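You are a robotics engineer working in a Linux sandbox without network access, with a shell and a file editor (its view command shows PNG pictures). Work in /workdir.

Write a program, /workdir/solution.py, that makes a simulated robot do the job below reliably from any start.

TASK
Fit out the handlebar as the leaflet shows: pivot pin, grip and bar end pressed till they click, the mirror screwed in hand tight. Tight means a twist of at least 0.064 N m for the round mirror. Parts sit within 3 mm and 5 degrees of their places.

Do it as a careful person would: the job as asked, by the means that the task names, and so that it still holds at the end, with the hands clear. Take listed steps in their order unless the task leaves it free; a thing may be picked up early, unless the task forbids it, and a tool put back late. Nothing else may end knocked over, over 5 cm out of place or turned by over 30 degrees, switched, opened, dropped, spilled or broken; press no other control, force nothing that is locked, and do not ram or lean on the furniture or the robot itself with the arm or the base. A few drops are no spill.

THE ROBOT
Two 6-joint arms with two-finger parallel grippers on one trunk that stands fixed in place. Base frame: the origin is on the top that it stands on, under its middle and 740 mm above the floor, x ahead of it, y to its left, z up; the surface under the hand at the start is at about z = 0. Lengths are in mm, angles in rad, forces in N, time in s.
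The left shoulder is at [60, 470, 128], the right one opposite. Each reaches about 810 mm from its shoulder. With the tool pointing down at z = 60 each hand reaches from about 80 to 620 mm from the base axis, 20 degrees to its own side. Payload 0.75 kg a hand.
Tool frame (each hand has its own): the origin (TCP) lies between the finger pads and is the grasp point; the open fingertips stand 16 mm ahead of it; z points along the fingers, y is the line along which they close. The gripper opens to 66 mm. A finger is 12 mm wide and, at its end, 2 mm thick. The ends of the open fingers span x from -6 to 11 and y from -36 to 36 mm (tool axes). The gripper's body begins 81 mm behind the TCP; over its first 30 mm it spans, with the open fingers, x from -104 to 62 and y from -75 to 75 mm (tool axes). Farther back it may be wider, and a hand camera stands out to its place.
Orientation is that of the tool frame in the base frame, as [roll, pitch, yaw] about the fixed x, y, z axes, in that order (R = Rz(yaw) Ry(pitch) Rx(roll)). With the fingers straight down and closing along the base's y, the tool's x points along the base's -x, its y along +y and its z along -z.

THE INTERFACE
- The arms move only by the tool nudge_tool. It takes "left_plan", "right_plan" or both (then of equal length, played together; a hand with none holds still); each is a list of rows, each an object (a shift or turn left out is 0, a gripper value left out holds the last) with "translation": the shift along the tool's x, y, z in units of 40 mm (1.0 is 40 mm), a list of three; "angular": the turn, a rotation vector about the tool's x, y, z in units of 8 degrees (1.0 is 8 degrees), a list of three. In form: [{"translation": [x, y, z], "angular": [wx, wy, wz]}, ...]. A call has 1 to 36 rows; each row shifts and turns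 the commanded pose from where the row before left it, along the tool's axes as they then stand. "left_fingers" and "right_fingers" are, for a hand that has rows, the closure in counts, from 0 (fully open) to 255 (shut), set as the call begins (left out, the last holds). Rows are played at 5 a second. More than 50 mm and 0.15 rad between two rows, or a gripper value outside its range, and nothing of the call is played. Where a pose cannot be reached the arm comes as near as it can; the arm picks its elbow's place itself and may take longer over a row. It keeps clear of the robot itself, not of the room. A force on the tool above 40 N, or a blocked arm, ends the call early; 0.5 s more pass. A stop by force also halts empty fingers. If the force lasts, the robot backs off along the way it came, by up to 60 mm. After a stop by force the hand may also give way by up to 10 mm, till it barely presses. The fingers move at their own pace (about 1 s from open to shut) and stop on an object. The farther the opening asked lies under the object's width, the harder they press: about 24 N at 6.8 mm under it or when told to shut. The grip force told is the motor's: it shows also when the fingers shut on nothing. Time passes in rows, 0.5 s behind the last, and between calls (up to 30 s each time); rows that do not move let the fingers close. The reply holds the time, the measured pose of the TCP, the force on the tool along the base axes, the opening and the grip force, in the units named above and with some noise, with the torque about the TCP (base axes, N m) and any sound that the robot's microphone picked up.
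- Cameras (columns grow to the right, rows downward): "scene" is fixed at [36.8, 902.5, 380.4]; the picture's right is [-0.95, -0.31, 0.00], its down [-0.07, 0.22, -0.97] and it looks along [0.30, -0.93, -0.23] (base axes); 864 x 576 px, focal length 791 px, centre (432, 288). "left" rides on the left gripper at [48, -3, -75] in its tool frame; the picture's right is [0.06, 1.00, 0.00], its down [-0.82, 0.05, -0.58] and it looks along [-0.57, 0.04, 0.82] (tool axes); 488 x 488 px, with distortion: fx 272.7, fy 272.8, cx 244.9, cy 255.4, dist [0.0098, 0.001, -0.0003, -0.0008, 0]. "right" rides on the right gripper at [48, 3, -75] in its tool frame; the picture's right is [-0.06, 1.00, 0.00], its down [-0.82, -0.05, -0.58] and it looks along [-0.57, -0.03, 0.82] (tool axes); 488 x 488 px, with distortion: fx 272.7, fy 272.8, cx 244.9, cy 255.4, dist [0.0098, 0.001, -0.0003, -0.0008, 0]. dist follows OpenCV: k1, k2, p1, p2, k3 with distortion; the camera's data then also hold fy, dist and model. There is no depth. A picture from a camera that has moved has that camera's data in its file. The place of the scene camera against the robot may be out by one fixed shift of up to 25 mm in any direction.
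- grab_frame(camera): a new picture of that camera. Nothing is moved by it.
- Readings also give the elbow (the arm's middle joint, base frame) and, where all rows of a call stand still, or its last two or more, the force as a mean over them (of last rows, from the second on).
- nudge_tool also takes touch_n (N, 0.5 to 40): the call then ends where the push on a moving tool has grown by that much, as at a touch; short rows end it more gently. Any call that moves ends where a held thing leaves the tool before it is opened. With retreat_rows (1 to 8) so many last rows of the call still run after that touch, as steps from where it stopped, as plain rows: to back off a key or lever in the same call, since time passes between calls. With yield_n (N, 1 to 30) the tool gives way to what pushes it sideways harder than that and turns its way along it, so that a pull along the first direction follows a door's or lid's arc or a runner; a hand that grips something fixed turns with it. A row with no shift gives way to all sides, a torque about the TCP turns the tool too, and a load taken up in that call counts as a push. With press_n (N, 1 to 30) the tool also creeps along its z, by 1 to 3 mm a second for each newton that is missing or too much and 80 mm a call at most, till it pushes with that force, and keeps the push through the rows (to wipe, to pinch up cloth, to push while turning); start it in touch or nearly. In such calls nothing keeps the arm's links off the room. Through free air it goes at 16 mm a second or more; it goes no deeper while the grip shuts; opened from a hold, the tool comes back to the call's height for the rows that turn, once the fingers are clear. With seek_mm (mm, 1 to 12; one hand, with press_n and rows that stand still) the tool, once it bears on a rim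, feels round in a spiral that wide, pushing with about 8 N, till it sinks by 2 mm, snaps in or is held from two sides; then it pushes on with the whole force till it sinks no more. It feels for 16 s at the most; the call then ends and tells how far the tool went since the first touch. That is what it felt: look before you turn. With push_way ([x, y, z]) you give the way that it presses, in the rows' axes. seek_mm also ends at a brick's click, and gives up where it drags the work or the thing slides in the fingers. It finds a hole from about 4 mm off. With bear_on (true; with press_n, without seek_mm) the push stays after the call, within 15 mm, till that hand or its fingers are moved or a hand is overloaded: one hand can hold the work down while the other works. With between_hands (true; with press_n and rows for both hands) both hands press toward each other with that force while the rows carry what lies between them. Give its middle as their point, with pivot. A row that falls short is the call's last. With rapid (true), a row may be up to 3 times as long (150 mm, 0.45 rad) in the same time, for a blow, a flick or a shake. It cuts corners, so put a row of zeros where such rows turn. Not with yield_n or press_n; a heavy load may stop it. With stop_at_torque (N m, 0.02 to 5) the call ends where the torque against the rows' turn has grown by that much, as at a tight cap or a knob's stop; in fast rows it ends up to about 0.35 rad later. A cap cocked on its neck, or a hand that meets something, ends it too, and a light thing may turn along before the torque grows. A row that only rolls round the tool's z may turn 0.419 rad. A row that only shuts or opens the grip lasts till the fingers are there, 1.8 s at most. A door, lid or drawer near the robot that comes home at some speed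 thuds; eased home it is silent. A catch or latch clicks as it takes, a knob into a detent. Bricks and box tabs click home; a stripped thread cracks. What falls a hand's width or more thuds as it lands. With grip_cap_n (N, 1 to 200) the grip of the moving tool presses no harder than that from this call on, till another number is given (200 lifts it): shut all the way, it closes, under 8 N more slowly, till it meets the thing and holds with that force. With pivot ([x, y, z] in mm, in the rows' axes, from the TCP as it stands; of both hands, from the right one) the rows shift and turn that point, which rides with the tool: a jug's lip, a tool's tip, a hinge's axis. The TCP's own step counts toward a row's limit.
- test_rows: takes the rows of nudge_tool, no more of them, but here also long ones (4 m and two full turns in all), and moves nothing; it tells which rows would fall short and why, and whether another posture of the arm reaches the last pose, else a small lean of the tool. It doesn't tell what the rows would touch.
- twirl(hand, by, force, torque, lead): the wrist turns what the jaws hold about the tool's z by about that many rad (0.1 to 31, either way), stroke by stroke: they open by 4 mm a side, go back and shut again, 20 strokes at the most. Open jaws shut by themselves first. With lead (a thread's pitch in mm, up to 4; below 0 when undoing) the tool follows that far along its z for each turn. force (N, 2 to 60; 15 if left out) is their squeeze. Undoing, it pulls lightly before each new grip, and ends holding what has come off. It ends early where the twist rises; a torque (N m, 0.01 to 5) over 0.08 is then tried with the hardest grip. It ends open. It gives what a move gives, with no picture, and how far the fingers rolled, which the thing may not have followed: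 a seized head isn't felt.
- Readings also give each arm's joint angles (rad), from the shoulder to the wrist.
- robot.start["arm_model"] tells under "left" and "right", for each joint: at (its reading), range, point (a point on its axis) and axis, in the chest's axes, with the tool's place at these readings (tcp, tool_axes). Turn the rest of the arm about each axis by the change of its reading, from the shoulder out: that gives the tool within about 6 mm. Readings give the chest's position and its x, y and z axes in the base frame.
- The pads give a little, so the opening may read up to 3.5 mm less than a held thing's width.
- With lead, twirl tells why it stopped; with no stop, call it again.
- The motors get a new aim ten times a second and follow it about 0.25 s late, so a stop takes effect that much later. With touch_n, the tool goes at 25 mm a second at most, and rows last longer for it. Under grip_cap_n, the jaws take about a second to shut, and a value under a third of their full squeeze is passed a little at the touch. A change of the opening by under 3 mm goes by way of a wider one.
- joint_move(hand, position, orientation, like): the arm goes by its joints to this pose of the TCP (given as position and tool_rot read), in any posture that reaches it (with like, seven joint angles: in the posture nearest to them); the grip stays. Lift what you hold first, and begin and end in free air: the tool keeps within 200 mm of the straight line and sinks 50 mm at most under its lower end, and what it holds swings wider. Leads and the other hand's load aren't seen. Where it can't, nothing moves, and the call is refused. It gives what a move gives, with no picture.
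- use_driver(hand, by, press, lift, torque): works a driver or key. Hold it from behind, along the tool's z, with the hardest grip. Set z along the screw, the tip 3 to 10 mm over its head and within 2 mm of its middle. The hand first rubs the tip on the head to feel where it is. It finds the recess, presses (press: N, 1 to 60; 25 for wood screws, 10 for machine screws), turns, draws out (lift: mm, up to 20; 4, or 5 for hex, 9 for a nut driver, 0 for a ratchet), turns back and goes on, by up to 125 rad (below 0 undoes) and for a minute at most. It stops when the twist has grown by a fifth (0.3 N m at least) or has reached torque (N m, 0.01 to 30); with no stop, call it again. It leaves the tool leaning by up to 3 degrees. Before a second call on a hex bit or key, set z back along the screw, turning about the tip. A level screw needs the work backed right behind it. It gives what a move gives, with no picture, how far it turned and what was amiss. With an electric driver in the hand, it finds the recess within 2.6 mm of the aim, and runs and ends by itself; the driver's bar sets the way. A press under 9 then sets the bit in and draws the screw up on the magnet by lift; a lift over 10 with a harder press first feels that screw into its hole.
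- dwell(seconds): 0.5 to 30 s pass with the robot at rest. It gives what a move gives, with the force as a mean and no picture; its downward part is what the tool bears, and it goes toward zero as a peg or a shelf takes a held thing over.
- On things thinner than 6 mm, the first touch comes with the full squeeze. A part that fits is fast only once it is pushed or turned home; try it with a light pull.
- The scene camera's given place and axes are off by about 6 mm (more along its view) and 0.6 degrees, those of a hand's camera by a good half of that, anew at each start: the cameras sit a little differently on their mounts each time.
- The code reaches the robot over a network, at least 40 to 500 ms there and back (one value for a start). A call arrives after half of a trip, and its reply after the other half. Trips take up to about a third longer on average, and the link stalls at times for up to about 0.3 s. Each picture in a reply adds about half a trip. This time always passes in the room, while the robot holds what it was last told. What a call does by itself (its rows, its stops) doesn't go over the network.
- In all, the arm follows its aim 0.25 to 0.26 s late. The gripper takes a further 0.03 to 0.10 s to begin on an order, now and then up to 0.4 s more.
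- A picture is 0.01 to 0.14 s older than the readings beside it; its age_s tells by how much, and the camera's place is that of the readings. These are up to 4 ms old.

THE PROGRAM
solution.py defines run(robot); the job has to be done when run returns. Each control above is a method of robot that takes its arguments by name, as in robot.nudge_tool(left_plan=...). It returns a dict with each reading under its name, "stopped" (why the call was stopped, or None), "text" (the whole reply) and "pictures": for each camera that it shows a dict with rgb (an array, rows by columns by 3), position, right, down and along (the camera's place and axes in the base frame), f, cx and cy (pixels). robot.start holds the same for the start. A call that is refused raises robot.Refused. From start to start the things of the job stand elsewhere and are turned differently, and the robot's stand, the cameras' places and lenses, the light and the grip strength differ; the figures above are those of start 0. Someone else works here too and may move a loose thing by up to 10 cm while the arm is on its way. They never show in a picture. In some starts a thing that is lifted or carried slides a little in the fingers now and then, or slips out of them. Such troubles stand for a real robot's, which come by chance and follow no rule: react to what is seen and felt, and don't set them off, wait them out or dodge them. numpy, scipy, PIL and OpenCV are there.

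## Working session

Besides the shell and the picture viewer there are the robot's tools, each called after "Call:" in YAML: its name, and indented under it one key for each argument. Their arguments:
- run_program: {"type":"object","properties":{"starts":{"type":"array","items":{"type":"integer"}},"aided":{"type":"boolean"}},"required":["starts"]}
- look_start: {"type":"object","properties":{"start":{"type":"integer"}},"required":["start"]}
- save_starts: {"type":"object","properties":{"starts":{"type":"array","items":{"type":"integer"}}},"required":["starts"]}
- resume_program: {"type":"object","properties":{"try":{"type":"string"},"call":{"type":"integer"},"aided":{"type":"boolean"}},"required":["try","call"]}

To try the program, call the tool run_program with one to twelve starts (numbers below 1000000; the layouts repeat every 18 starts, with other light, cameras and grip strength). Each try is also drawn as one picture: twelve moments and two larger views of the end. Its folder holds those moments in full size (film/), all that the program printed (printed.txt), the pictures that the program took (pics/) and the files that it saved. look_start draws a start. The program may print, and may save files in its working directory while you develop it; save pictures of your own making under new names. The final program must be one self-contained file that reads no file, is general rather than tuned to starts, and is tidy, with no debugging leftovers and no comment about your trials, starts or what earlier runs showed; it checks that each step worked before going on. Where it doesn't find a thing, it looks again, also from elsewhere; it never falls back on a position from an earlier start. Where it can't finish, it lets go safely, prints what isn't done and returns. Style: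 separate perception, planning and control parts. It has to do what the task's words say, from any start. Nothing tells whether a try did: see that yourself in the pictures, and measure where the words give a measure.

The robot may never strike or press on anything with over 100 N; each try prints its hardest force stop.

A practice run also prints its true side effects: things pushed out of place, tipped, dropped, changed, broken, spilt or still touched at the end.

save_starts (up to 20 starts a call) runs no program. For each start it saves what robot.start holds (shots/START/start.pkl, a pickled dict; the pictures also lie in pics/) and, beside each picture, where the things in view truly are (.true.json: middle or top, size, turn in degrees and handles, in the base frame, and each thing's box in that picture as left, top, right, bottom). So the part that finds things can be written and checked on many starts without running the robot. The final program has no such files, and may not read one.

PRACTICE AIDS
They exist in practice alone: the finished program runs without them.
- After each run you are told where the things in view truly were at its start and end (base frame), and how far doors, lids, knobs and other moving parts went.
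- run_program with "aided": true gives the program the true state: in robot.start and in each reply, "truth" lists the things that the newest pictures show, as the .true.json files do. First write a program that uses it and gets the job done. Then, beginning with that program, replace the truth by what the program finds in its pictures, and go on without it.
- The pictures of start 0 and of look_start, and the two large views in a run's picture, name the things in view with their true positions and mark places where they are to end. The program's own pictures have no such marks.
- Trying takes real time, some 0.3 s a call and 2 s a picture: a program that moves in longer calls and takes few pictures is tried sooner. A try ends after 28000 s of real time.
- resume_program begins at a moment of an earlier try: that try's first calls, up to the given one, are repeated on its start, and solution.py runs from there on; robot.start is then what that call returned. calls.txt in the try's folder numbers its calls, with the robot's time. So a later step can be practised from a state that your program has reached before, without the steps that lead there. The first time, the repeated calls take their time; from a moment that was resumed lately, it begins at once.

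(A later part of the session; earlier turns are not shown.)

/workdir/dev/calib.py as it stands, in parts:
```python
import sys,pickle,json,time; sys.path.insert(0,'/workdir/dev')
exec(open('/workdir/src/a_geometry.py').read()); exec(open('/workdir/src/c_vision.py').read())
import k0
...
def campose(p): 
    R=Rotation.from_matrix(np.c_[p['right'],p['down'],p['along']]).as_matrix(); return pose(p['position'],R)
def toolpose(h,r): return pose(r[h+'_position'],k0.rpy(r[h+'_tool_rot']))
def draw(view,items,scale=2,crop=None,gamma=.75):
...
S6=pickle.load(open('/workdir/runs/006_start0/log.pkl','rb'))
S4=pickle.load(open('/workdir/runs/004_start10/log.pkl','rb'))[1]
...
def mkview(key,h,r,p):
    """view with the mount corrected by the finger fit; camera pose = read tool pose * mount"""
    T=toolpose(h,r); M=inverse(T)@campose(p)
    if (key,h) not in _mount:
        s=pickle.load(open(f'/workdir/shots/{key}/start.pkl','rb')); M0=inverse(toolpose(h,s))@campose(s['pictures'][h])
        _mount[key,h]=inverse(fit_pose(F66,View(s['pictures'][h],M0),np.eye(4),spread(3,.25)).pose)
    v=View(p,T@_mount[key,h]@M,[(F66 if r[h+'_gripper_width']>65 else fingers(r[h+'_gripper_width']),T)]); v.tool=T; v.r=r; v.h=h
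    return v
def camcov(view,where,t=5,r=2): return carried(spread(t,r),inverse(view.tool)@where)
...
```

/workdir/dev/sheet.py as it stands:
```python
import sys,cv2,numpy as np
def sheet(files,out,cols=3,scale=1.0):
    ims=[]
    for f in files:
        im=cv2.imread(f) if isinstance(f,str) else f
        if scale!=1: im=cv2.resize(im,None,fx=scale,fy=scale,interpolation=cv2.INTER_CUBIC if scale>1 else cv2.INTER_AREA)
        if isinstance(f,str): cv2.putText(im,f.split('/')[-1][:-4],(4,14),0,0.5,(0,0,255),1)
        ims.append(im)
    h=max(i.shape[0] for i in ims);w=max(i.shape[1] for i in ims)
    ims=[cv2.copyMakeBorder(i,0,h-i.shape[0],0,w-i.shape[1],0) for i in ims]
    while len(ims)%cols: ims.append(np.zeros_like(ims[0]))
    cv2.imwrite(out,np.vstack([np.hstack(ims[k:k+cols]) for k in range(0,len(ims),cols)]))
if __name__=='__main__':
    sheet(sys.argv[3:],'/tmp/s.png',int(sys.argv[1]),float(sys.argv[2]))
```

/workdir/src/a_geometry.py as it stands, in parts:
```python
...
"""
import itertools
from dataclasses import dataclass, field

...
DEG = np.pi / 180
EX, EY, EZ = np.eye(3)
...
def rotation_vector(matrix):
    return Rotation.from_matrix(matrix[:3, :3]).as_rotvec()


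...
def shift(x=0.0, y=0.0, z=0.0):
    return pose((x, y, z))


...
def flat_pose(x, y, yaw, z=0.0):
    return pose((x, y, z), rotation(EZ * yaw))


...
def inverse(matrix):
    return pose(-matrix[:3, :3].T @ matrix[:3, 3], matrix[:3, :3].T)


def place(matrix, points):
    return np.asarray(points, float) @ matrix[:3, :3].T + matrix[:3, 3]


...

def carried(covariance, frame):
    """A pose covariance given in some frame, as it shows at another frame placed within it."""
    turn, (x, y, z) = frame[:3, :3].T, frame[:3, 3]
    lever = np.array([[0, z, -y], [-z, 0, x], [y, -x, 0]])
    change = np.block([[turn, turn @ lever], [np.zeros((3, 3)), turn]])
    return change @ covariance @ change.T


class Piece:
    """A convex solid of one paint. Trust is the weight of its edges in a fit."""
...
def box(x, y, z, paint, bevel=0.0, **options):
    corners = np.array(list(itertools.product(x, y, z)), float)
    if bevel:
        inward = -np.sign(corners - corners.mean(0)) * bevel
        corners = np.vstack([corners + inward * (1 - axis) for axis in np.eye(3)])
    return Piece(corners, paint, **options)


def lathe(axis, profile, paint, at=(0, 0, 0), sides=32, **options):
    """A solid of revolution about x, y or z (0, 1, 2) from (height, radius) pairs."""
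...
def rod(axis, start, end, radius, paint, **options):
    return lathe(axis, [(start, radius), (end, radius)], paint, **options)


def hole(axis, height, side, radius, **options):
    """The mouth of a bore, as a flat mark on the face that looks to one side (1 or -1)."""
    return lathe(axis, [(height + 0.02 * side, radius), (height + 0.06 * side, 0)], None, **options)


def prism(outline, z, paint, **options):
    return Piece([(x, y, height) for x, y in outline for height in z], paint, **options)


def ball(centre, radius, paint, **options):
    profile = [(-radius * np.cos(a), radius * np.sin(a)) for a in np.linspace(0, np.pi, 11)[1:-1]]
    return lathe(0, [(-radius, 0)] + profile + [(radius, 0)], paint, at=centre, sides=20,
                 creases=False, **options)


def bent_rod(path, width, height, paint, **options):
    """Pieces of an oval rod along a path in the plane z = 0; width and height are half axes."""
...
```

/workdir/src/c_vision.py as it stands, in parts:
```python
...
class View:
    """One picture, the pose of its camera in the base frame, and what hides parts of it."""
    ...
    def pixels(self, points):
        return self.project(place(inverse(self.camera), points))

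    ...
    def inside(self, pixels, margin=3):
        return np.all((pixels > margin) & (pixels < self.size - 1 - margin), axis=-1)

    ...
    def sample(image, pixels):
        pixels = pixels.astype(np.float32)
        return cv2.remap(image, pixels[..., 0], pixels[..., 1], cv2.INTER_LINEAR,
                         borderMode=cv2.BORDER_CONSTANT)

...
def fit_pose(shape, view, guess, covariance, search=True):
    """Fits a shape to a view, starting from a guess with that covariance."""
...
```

View /tmp/s.png

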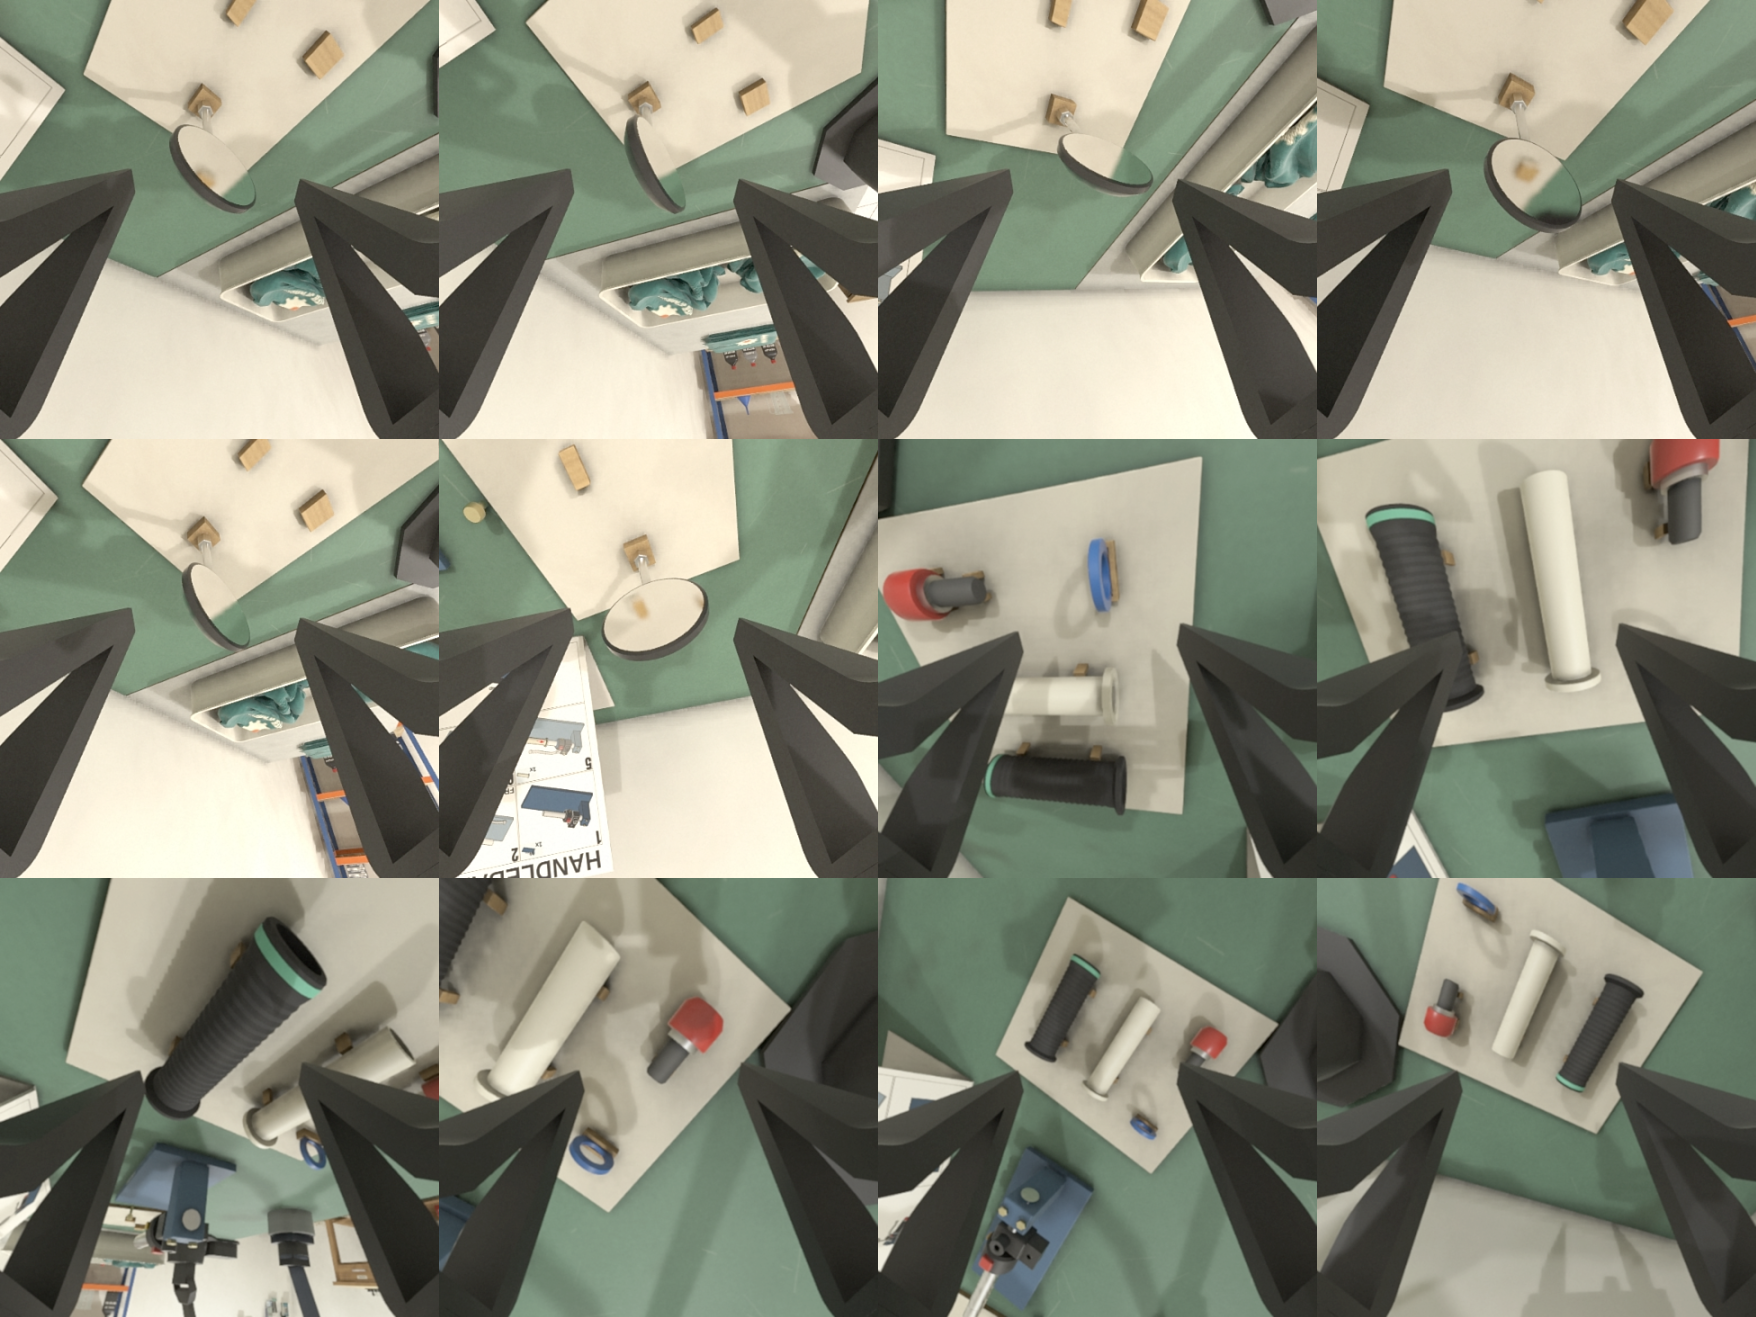

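```bash
cd /workdir; cat > /tmp/v.py <<'EOF'
exec(open('/workdir/dev/calib.py').read())
ims=[]
for s in range(18):
    st=pickle.load(open(f'shots/{s}/start.pkl','rb')); p=st['pictures']['scene']; v=View(p,campose(p))
    for h in('left','right'):
        T=toolpose(h,st); c=place(T,[-20,0,-90]); px=v.pixels(c); d=np.linalg.norm(c-v.camera[:3,3]); r=int(170/d*v.focal[0])
        if v.inside(px,r*.7) and place(inverse(v.camera),c)[2]>0: ims.append((d,s,h,v,T,px,r))
ims.sort(key=lambda t:t[0]); print([(int(t[0]),t[1],t[2]) for t in ims])
out=[]
for d,s,h,v,T,px,r in ims[:6]:
    k=220/r; M=np.array([[k,0,220-k*px[0]],[0,k,220-k*px[1]]]); im=cv2.warpAffine((255*(v.rgb[...,::-1]/255)**.5).astype('uint8'),M,(440,440),flags=cv2.INTER_CUBIC)
    P=np.array(list(itertools.product((-104,62),(-75,75),(-81,-111))),float); u=(v.pixels(place(T,P))@M[:,:2].T+M[:,2]).astype(int)
    for i in range(8):
        for b in(1,2,4):
            if not i&b: cv2.line(im,tuple(u[i]),tuple(u[i|b]),(0,0,255),1)
    out.append(im)
sheet(out,'/tmp/s.png',3)
EOF
python /tmp/v.py
```

```text
[(866, 14, 'right'), (916, 4, 'left'), (969, 9, 'left'), (970, 2, 'left'), (979, 12, 'left'), (1075, 10, 'left'), (1181, 16, 'right'), (1185, 5, 'left'), (1226, 11, 'right'), (1287, 0, 'right'), (1348, 13, 'right'), (1386, 5, 'right'), (1498, 2, 'right'), (1533, 10, 'right'), (1560, 7, 'left'), (1584, 3, 'left'), (1592, 4, 'right'), (1606, 9, 'right'), (1664, 12, 'right'), (1819, 17, 'left'), (1867, 7, 'right'), (1909, 3, 'right'), (2448, 17, 'right')]
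```

View /tmp/s.png

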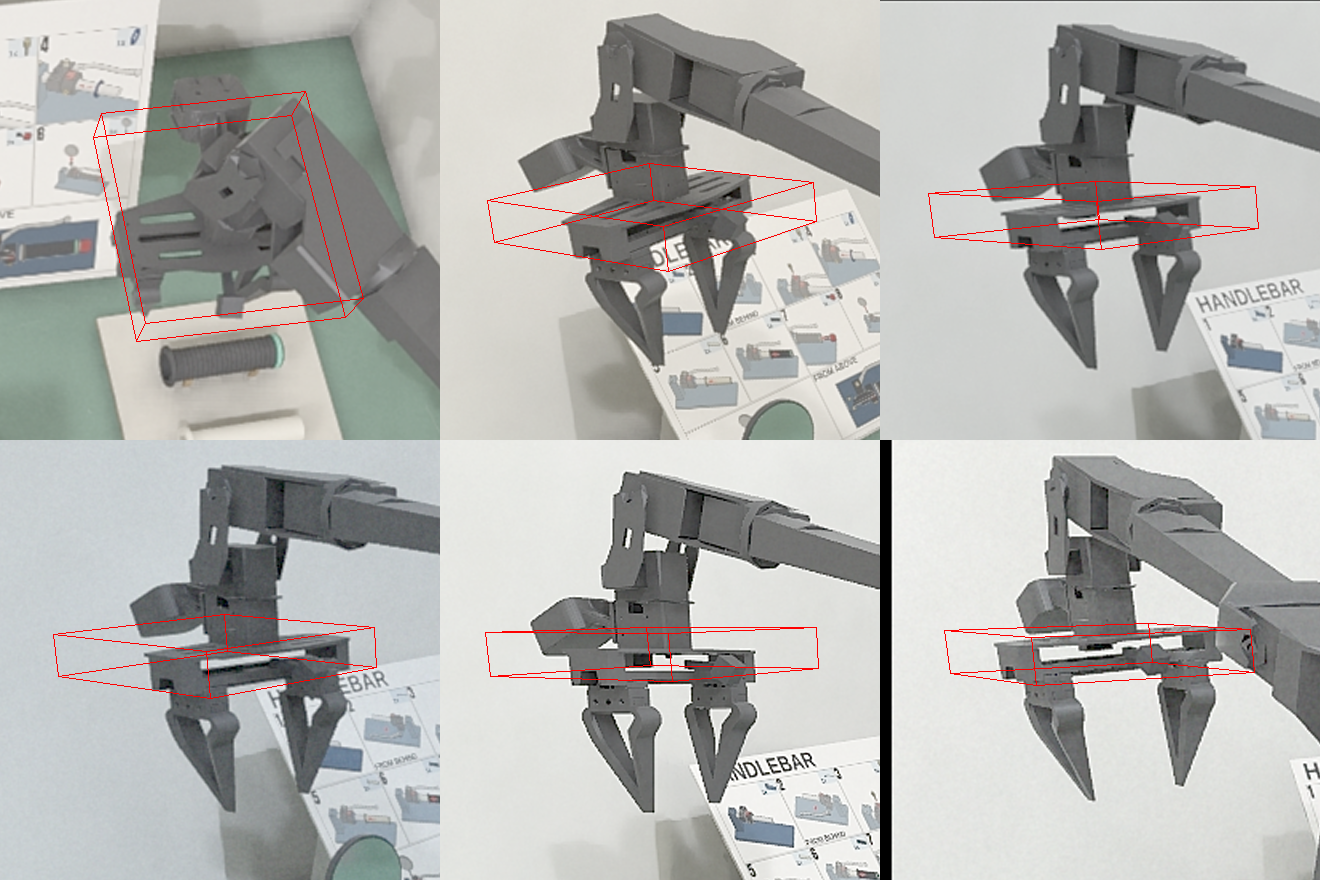

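```bash
cd /workdir; cat > src/b_shapes.py <<'EOF'
# ======================================================================================
# The things of the job
# ======================================================================================
# Stub frame: origin under the middle of the plate, x along the bar to its free end, y to the
# lever's side. Each part is drawn the way round that it sits on the stub.

BAR_Z, BAR_END, BAR_RADIUS = 85.7, 100.3, 11.0
BOSS = np.array([-74.0, 0.0, 113.3])
PIN_HOLE = np.array([-72.05, 36.1, 95.9])
BOARD_TOP = 8.7


def stub_shape():
    bar = (0, 0, BAR_Z)
    bolts = [lathe(2, [(105.7, 5.7), (110.1, 5.7)], "brass", at=(-119.1, y, 0), sides=6, trust=0.3)
             for y in (-13, 13)]
    return bolts + [
        box((-140, 140), (-60, 60), (0, 14), "navy"),
        box((-134.9, -103.3), (-19.7, 19.7), (14, 105.7), "navy", bevel=1.2),
        rod(0, -103.3, -87.6, 10.5, "steel", at=bar, trust=0.3),
        rod(0, -26, 68.8, 10.5, "steel", at=bar, trust=0.5),
        rod(0, 68.8, BAR_END, 9.9, "steel", at=bar, trust=0.5),
        box((-87.6, -60.3), (-16.5, 26.4), (70.2, 99.6), "black", bevel=1.2),
        rod(2, 99.6, BOSS[2], 9.45, "black", at=BOSS * (1, 1, 0)),
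        hole(2, BOSS[2], 1, 4.2, at=BOSS * (1, 1, 0)),
        box((-88, -58.2), (26.4, 48), (89.9, 95.9), "black"),
        box((-88, -58.2), (26.4, 48), (75.5, 81.2), "black"),
        box((-88, -81.7), (26.4, 48), (81.2, 89.9), "black"),
        hole(2, PIN_HOLE[2], 1, 3.05, at=PIN_HOLE * (1, 1, 0)),
        lathe(0, [(-56, 20.85), (-53.15, 23.7), (-28.85, 23.7), (-26, 20.85)], "black", at=bar),
        box((-48.9, -33), (-12.1, 3.9), (108, 113.5), "red", bevel=1),
        rod(1, -27.5, -22, 4.9, "yellow", at=(-41, 0, 82.2))]


def lever_shape():
    path = [(30.1, 13.3), (49.4, 22.3), (75.6, 22.6), (110.3, 19.7), (141.4, 24.8)]
    return [box((-8.8, 13.8), (-9.8, 9.8), (-3.9, 3.9), "steel"),
            hole(2, 3.9, 1, 3.2), hole(2, -3.9, -1, 3.2),
            prism([(13.8, -5), (33.9, 10.1), (28.2, 16.3), (13.8, 9.6)], (-3.5, 3.5), "steel"),
            *bent_rod(path, [4.0] * 5, [5.5] * 5, "steel"),
            ball((148, 26, 0), 7.8, "steel")]


def pin_shape():
    return [rod(2, -16.5, 4.4, 2.9, "steel", trust=0.5),
            lathe(2, [(4.4, 6.4), (15.8, 6.4), (16.5, 5.7)], "brass")]


def ring_shape():
    return [rod(0, -2.5, 2.5, 18, "blue"), hole(0, 2.5, 1, 12.4), hole(0, -2.5, -1, 12.4)]


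def tube_shape():
    return [rod(0, -59.5, -54.6, 19, "cream"), rod(0, -54.6, 59.5, 13.5, "cream"),
            hole(0, -59.5, -1, 11.4), hole(0, 59.5, 1, 11.4)]


def grip_shape():
    return [rod(0, -59, -55.6, 21.8, "black"), rod(0, -55.6, 52, 17.1, "black"),
            rod(0, 52, 56.1, 18, "mint"), rod(0, 56.1, 59, 16.9, "black"),
            hole(0, -59, -1, 13.8), hole(0, 59, 1, 13.8)]


def bar_end_shape():
    return [lathe(0, [(-28, 6.5), (-25.6, 8.04), (0, 8.04)], "black"), rod(0, 0, 5.2, 10.9, "steel"),
            lathe(0, [(5.2, 15.4), (22.8, 15.4), (28, 11.1)], "red")]


def mirror_shape():
    """The origin is the tip of the thread; the glass looks along -y."""
    head = (0, 0, 123)
    return [lathe(1, [(-5, 42), (3, 42), (12, 22)], "black", at=head, sides=48),
            hole(1, -5, -1, 39, at=head, sides=48),
            rod(2, 20, 81, 4, "steel", trust=0.5),
            lathe(2, [(10, 8), (20, 8)], "steel", sides=6, trust=0.5),
            rod(2, 0, 10, 4, "steel", trust=0.5)]


def block(x, y, half_x, half_y, top, **options):
    return box((x - half_x, x + half_x), (y - half_y, y + half_y), (BOARD_TOP, top), "wood", **options)


def board_shape(blocks):
    return [box((-110, 110), (-140, 140), (0, BOARD_TOP), "board")] + blocks


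def lever_board_shape():
    return board_shape([block(0, 85.3, 13.4, 13.4, 22.2), block(-66.3, -24.9, 13.8, 13.8, 20.1),
                        block(25, 0, 6.8, 12.9, 19.5), block(40, -95, 6, 6, 33)])


def grip_board_shape():
    cradles = [(-40, -20, 18), (40, -20, 18), (-40, 65, 21), (40, 65, 21), (22, -95, 12), (56, -95, 16)]
    return board_shape([block(x, y, 4, half, 22, trust=0) for x, y, half in cradles]
                       + [block(-60, -95, 7, 15, 21, trust=0)])


def leaflet_shape():
    """The sloping sheet and its prop; the origin is the middle of its lower edge, x points away."""
    return [Piece([(x, y, z) for x, z in ((0, 0), (150, 265), (193, 0)) for y in (-210, 210)], "paper")]


def robot_stand_shape():
    feet = [rod(2, 0, 100, 105, "black", at=(60, y, 0), sides=12, trust=0) for y in (-470, 470)]
    return feet + [rod(2, 0, 700, 60, "black", sides=12, trust=0)]


@functools.lru_cache(maxsize=None)
def gripper_shape(width):
    """The fingers at a whole number of millimetres of opening, and the body behind them."""
    wedge = [(8.6, -0.1, 16), (8.6, 1.8, 16), (-1.3, -0.1, 16), (-1.3, 1.8, 16),
             (-25.1, 6.5, -50), (-25.1, 20, -50), (19, 6, -37), (20.2, 26.1, -40.7)]
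    root = [(x, y, z) for x, z in ((-25, -50), (21, -38), (26, -44), (28, -52), (26, -80), (-25, -80))
            for y in (6.5, 29)]
    pieces = [box((-32, 32), (-75, 75), (-110, -78), "black", trust=0),
              box((-104, 32), (-28, 28), (-220, -105), "black", trust=0)]
    for side in (-1, 1):
        for points, trust in ((wedge, 1), (root, 0)):
            pieces.append(Piece((np.array(points) + EY * width / 2) * (1, side, 1), "black",
                                trust=trust, creases=False))
    return pieces


@dataclass(eq=False)
class Kind:
    """A sort of thing. A part has a seat on the stub and comes off it along its axis."""
    name: str
    shape: list
    seat: np.ndarray = None
    axis: np.ndarray = None
    round: bool = False


STUB = Kind("handlebar stub", stub_shape())
LEVER_BOARD = Kind("lever board", lever_board_shape())
GRIP_BOARD = Kind("grip board", grip_board_shape())
LEAFLET = Kind("leaflet", leaflet_shape())
STAND = Kind("robot stand", robot_stand_shape())
LEVER = Kind("brake lever", lever_shape(), shift(*PIN_HOLE[:2], 85.55), EY)
PIN = Kind("pivot pin", pin_shape(), shift(*PIN_HOLE - 4.4 * EZ), EZ, True)
RING = Kind("thrust ring", ring_shape(), shift(-23.5, 0, BAR_Z), EX, True)
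TUBE = Kind("throttle tube", tube_shape(), shift(38.5, 0, BAR_Z), EX, True)
GRIP = Kind("hand grip", grip_shape(), shift(43, 0, BAR_Z), EX, True)
PLUG = Kind("bar end", bar_end_shape(), shift(BAR_END, 0, BAR_Z), EX, True)
MIRROR = Kind("mirror", mirror_shape(), shift(*BOSS - 10 * EZ), EZ)
PARTS = (LEVER, PIN, RING, TUBE, GRIP, PLUG, MIRROR)

HOLDERS = {RING: (GRIP_BOARD, shift(-60, -95, 30)), TUBE: (GRIP_BOARD, shift(-0.5, -20, 31)),
           GRIP: (GRIP_BOARD, shift(-1, 65, 35)), PLUG: (GRIP_BOARD, shift(42, -95, 29)),
           MIRROR: (LEVER_BOARD, shift(0, 85.3, 12))}


EOF
cat > src/b_tarm.py <<'EOF'
# ======================================================================================
# The arms' kinematics
# ======================================================================================

SHOULDERS = {"left": np.array([60.0, 470, 128]), "right": np.array([60.0, -470, 128])}
UPPER_ARM, ELBOW_OFFSET = np.hypot(300, 59.55), np.arctan2(59.55, 300)
FOREARM, WRIST_TO_TOOL = 300.0, 199.7
JOINT_LOW = np.array([-2.6, -1.3, 0.47, -2.4, 0.3, -2.92])
JOINT_HIGH = np.array([2.6, 1.1, 2.85, 2.4, 2.08, 2.92])


def turns_about(axis, angles):
    first, second = (axis + 1) % 3, (axis + 2) % 3
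    turns = np.zeros(np.shape(angles) + (3, 3))
    turns[..., axis, axis] = 1
    turns[..., first, first] = turns[..., second, second] = np.cos(angles)
    turns[..., second, first] = np.sin(angles)
    turns[..., first, second] = -np.sin(angles)
    return turns


@dataclass
class Posture:
    """Where an arm is for one or many sets of joint angles."""
    tool: np.ndarray
    elbow: np.ndarray
    wrist: np.ndarray
    axes: list


def posture(side, joints):
    q = np.moveaxis(np.asarray(joints), -1, 0)
    waist = turns_about(2, q[0])
    elbow = SHOULDERS[side] + UPPER_ARM * (waist @ turns_about(1, q[1] + ELBOW_OFFSET))[..., 2]
    forearm = waist @ turns_about(1, q[1] + q[2]) @ turns_about(2, q[3])
    wrist = elbow + FOREARM * forearm[..., 2]
    hand = forearm @ turns_about(1, q[4]) @ turns_about(2, q[5])
    tool = np.tile(np.eye(4), wrist.shape[:-1] + (1, 1))
    tool[..., :3, :3], tool[..., :3, 3] = hand, wrist + WRIST_TO_TOOL * hand[..., 2]
    axes = [waist[..., 2], waist[..., 1], waist[..., 1], forearm[..., 2], forearm[..., 1], hand[..., 2]]
    return Posture(tool, elbow, wrist, axes)


def jacobian(side, joints, point=None):
    """Shift of a point (the TCP if none is given) and turn of the tool per joint, in base axes."""
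    arm = posture(side, joints)
    point = arm.tool[:3, 3] if point is None else point
    pivots = np.array([SHOULDERS[side]] * 2 + [arm.elbow] + [arm.wrist] * 3)
    return np.c_[np.cross(arm.axes, point - pivots), arm.axes].T


def solve_joints(side, tools):
    """The elbow-up joint angles for one or many tool poses; out of reach, the arm is straight."""
    reach = tools[..., :3, 3] - WRIST_TO_TOOL * tools[..., :3, 2] - SHOULDERS[side]
    x, y, z = np.moveaxis(reach, -1, 0)
    cosine = np.clip((x * x + y * y + z * z - UPPER_ARM ** 2 - FOREARM ** 2) / (2 * UPPER_ARM * FOREARM), -1, 1)
    waist, bend = np.arctan2(y, x), np.arccos(cosine)
    lift = np.arctan2(np.hypot(x, y), z) - np.arctan2(FOREARM * np.sin(bend), UPPER_ARM + FOREARM * cosine)
    hand = turns_about(1, -lift - bend) @ turns_about(2, -waist) @ tools[..., :3, :3]
    return np.stack([waist, lift - ELBOW_OFFSET, bend + ELBOW_OFFSET,
                     np.arctan2(hand[..., 1, 2], hand[..., 0, 2]), np.arccos(np.clip(hand[..., 2, 2], -1, 1)),
                     np.arctan2(hand[..., 2, 1], -hand[..., 2, 0])], axis=-1)


def joint_room(joints):
    """How far the joints are from the nearest of their working limits."""
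    return np.minimum(joints - JOINT_LOW, JOINT_HIGH - joints).min(axis=-1)


EOF
python - <<'EOF'
import re
s=open('/workdir/src/a_geometry.py').read()
s=s.replace('import itertools\n','import functools\nimport itertools\n')
s=s.replace('''def carried(covariance, frame):
    """A pose covariance given in some frame, as it shows at another frame placed within it."""
    turn, (x, y, z) = frame[:3, :3].T, frame[:3, 3]
    lever = np.array([[0, z, -y], [-z, 0, x], [y, -x, 0]])
    change = np.block([[turn, turn @ lever], [np.zeros((3, 3)), turn]])
    return change @ covariance @ change.T
''','''def carrier(frame):
    """The matrix that takes a small step of some frame to the step of a frame placed within it."""
    turn, (x, y, z) = frame[:3, :3].T, frame[:3, 3]
    change = np.zeros((6, 6))
    change[:3, :3] = change[3:, 3:] = turn
    change[:3, 3:] = turn @ np.array([[0, z, -y], [-z, 0, x], [y, -x, 0]])
    return change


def carried(covariance, frame):
    return carrier(frame) @ covariance @ carrier(frame).T
''')
open('/workdir/src/a_geometry.py','w').write(s)
EOF
cat > /tmp/v.py <<'EOF'
exec(open('/workdir/dev/calib.py').read()); exec(open('/workdir/src/b_shapes.py').read())
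T={t['name']:t for t in json.load(open('shots/0/pics/000_scene.true.json'))['things']}
GB=flat_pose(317,-370,-97*DEG); ims=[]
for i in (11,12,13,16,17,18,21,23,26,27,28,31):
    t,h,r,p,_=S6[i]; v=mkview(0,h,r,p)
    sh=GRIP_BOARD.shape[:1]+[Piece(place(HOLDERS[k][1],pc.points),pc.paint,pc.trust) for k in(RING,TUBE,GRIP,PLUG) for pc in k.shape]
    f=fit_pose(sh,v,GB,camcov(v,GB,4,1.5)); print(i,round(f.support,2),end='; ')
    xs,ys=np.meshgrid(np.arange(-80,80,.5),np.arange(100,-120,-.5)); px=v.pixels(place(f.pose,np.c_[xs.ravel(),ys.ravel(),np.full(xs.size,21.)])).reshape(*xs.shape,2)
    im=(255*(View.sample(v.rgb,px)[...,::-1]/255)**.7).astype('uint8').copy()
    for x in range(-80,80,20): cv2.line(im,((x+80)*2,0),((x+80)*2,8),(0,0,255))
    for pc in GRIP_BOARD.shape[1:]:
        a,b=pc.points.min(0),pc.points.max(0); cv2.rectangle(im,(int((a[0]+80)*2),int((100-a[1])*2)),(int((b[0]+80)*2),int((100-b[1])*2)),(255,0,255))
    ims.append(im)
sheet(ims,'/tmp/s.png',6,.9)
EOF
python /tmp/v.py
```

```text
11 0.84; 12 0.84; 13 0.82; 16 0.89; 17 0.88; 18 0.87; 21 0.9; 23 0.89; 26 0.92; 27 0.92; 28 0.91; 31 0.9; 
```

View /tmp/s.png

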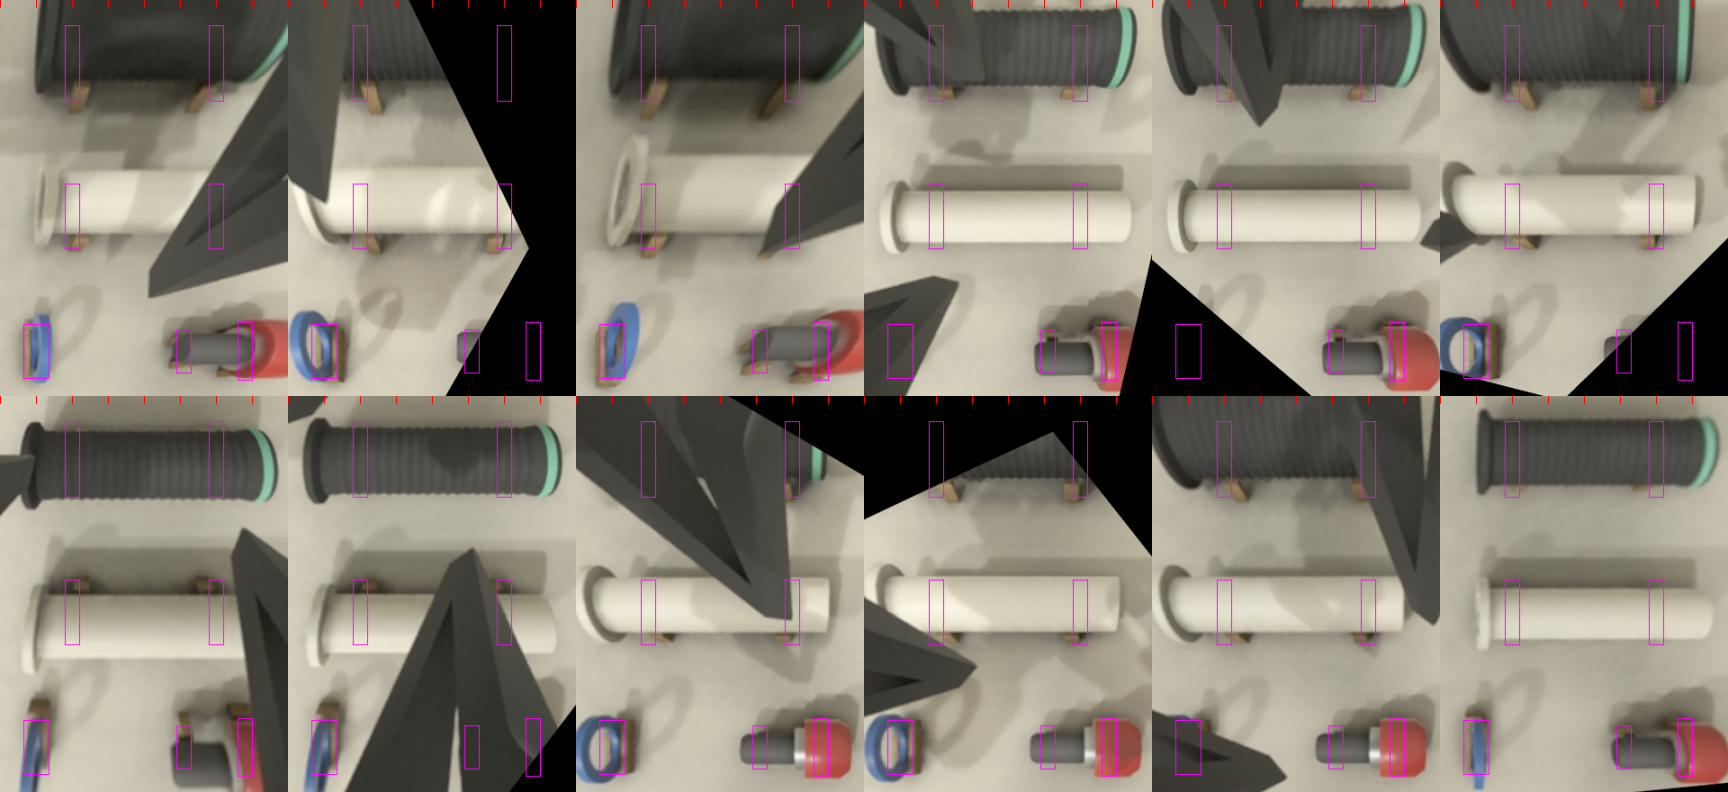

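```bash
cd /workdir; sed -i 's/cradles = \[(-40, -20, 18), (40, -20, 18), (-40, 65, 21), (40, 65, 21), (22, -95, 12), (56, -95, 16)\]/cradles = [(-35, -20, 15), (35, -20, 15), (-35, 65, 18), (35, 65, 18), (22, -95, 11), (56, -95, 15)]/' src/b_shapes.py
cat > /tmp/v.py <<'EOF'
exec(open('/workdir/dev/calib.py').read())
import glob
for s in range(0,18,3):
    st=pickle.load(open(f'shots/{s}/start.pkl','rb'))
    print(s,*[np.r_[(M:=inverse(toolpose(h,st))@campose(st['pictures'][h]))[:3,3],rotation_vector(M)*57.3] for h in('left','right')])
print({k:v for k,v in st['pictures']['left'].items() if k!='rgb'}); print([k for k in st])
for S in([(h,r,p) for t,h,r,p,_ in S6],S4):
  for hh in('left','right'):
    A=[];b=[];R=[]
    for h,r,p in S:
        if h==hh: T=toolpose(h,r); A.append(np.c_[T[:3,:3],np.eye(3)]); b.append(np.array(p['position'])-T[:3,3]); R.append(rotation_vector(inverse(T)@campose(p)))
    A=np.vstack(A);b=np.hstack(b);x=np.linalg.lstsq(A,b,rcond=None)[0]; print(hh,x,(A@x-b).reshape(-1,3).std(0),np.std(R,0)*1e3)
L=pickle.load(open('runs/008_start10/log.pkl','rb'))
print(np.array([[np.r_[np.subtract(L[i][5][h+'_position'],L[i-1][5][h+'_position'])] for h in('left','right')] for i in range(len(L)) if L[i][0]=='rest']).reshape(-1,6))
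EOF
python /tmp/v.py
```

```text
0 [ 48.11  -4.26 -74.28 -28.14 -26.48  83.56] [ 47.33   3.15 -75.68 -26.88 -28.58  90.16]
3 [ 46.59  -2.65 -74.51 -28.09 -26.37  83.49] [ 48.37   3.35 -75.78 -26.99 -28.46  90.18]
6 [ 46.91  -3.84 -74.23 -28.12 -26.49  83.53] [ 47.61   3.41 -75.8  -26.93 -28.53  90.21]
9 [ 46.86  -3.36 -74.29 -28.03 -26.48  83.67] [ 48.08   3.25 -75.58 -26.89 -28.54  90.21]
12 [ 46.93  -3.01 -74.49 -28.17 -26.44  83.65] [ 48.03   3.31 -75.47 -26.92 -28.46  90.22]
15 [ 47.42  -1.59 -74.39 -28.   -26.31  83.54] [ 48.72   2.85 -75.88 -26.8  -28.35  90.24]
{'position': array([235.8,  62.3, 340. ]), 'right': array([-0.06,  1.  ,  0.01]), 'down': array([0.82, 0.04, 0.57]), 'along': array([ 0.57,  0.04, -0.82]), 'f': 272.7, 'cx': 244.9, 'cy': 255.4, 'fy': 272.8, 'dist': array([ 0.01,  0.  , -0.  , -0.  ,  0.  ]), 'model': 'radial', 'age_s': 0.027}
['stopped', 'text', 'time_s', 'left_position', 'left_tool_rot', 'left_wrist_force', 'left_torque', 'left_gripper_width', 'left_finger_force', 'left_joint angles', 'left_elbow', 'right_position', 'right_tool_rot', 'right_wrist_force', 'right_torque', 'right_gripper_width', 'right_finger_force', 'right_joint angles', 'right_elbow', 'chest position', 'chest axes', 'pictures', 'arm_model']
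left [ 47.97  -2.89 -74.65  -0.08  -1.48  -0.32] [0.14 0.14 0.19] [0.78 0.86 0.61]
right [ 48.01   2.93 -74.72   0.59   0.07   1.13] [0.12 0.17 0.18] [0.74 0.92 0.65]
left [ 47.96  -2.91 -74.71   0.34  -1.21  -0.28] [0.14 0.15 0.21] [0.91 0.88 0.43]
right [ 47.96   2.86 -74.72   0.45   0.28   0.91] [0.19 0.14 0.18] [1.13 0.6  0.67]
[[ 0.   0.   0.3 -0.2  0.   0.1]
 [-0.3  0.  -0.2 -0.1 -0.1 -0.1]
 [-0.1  0.  -1.2  0.2  0.   0.5]
 [-0.1  0.   0.2 -0.2 -0.1 -0.3]
 [-0.1  0.1  0.   0.1  0.   0.1]
 [ 0.1  0.   0.5  0.1  0.   0. ]
 [-0.1  0.1 -0.1  0.2  0.6  0.5]
 [ 0.3  0.1  0.8  0.   0.   0.2]
 [ 0.2  0.   0.2 -0.1  0.   0.1]]
```

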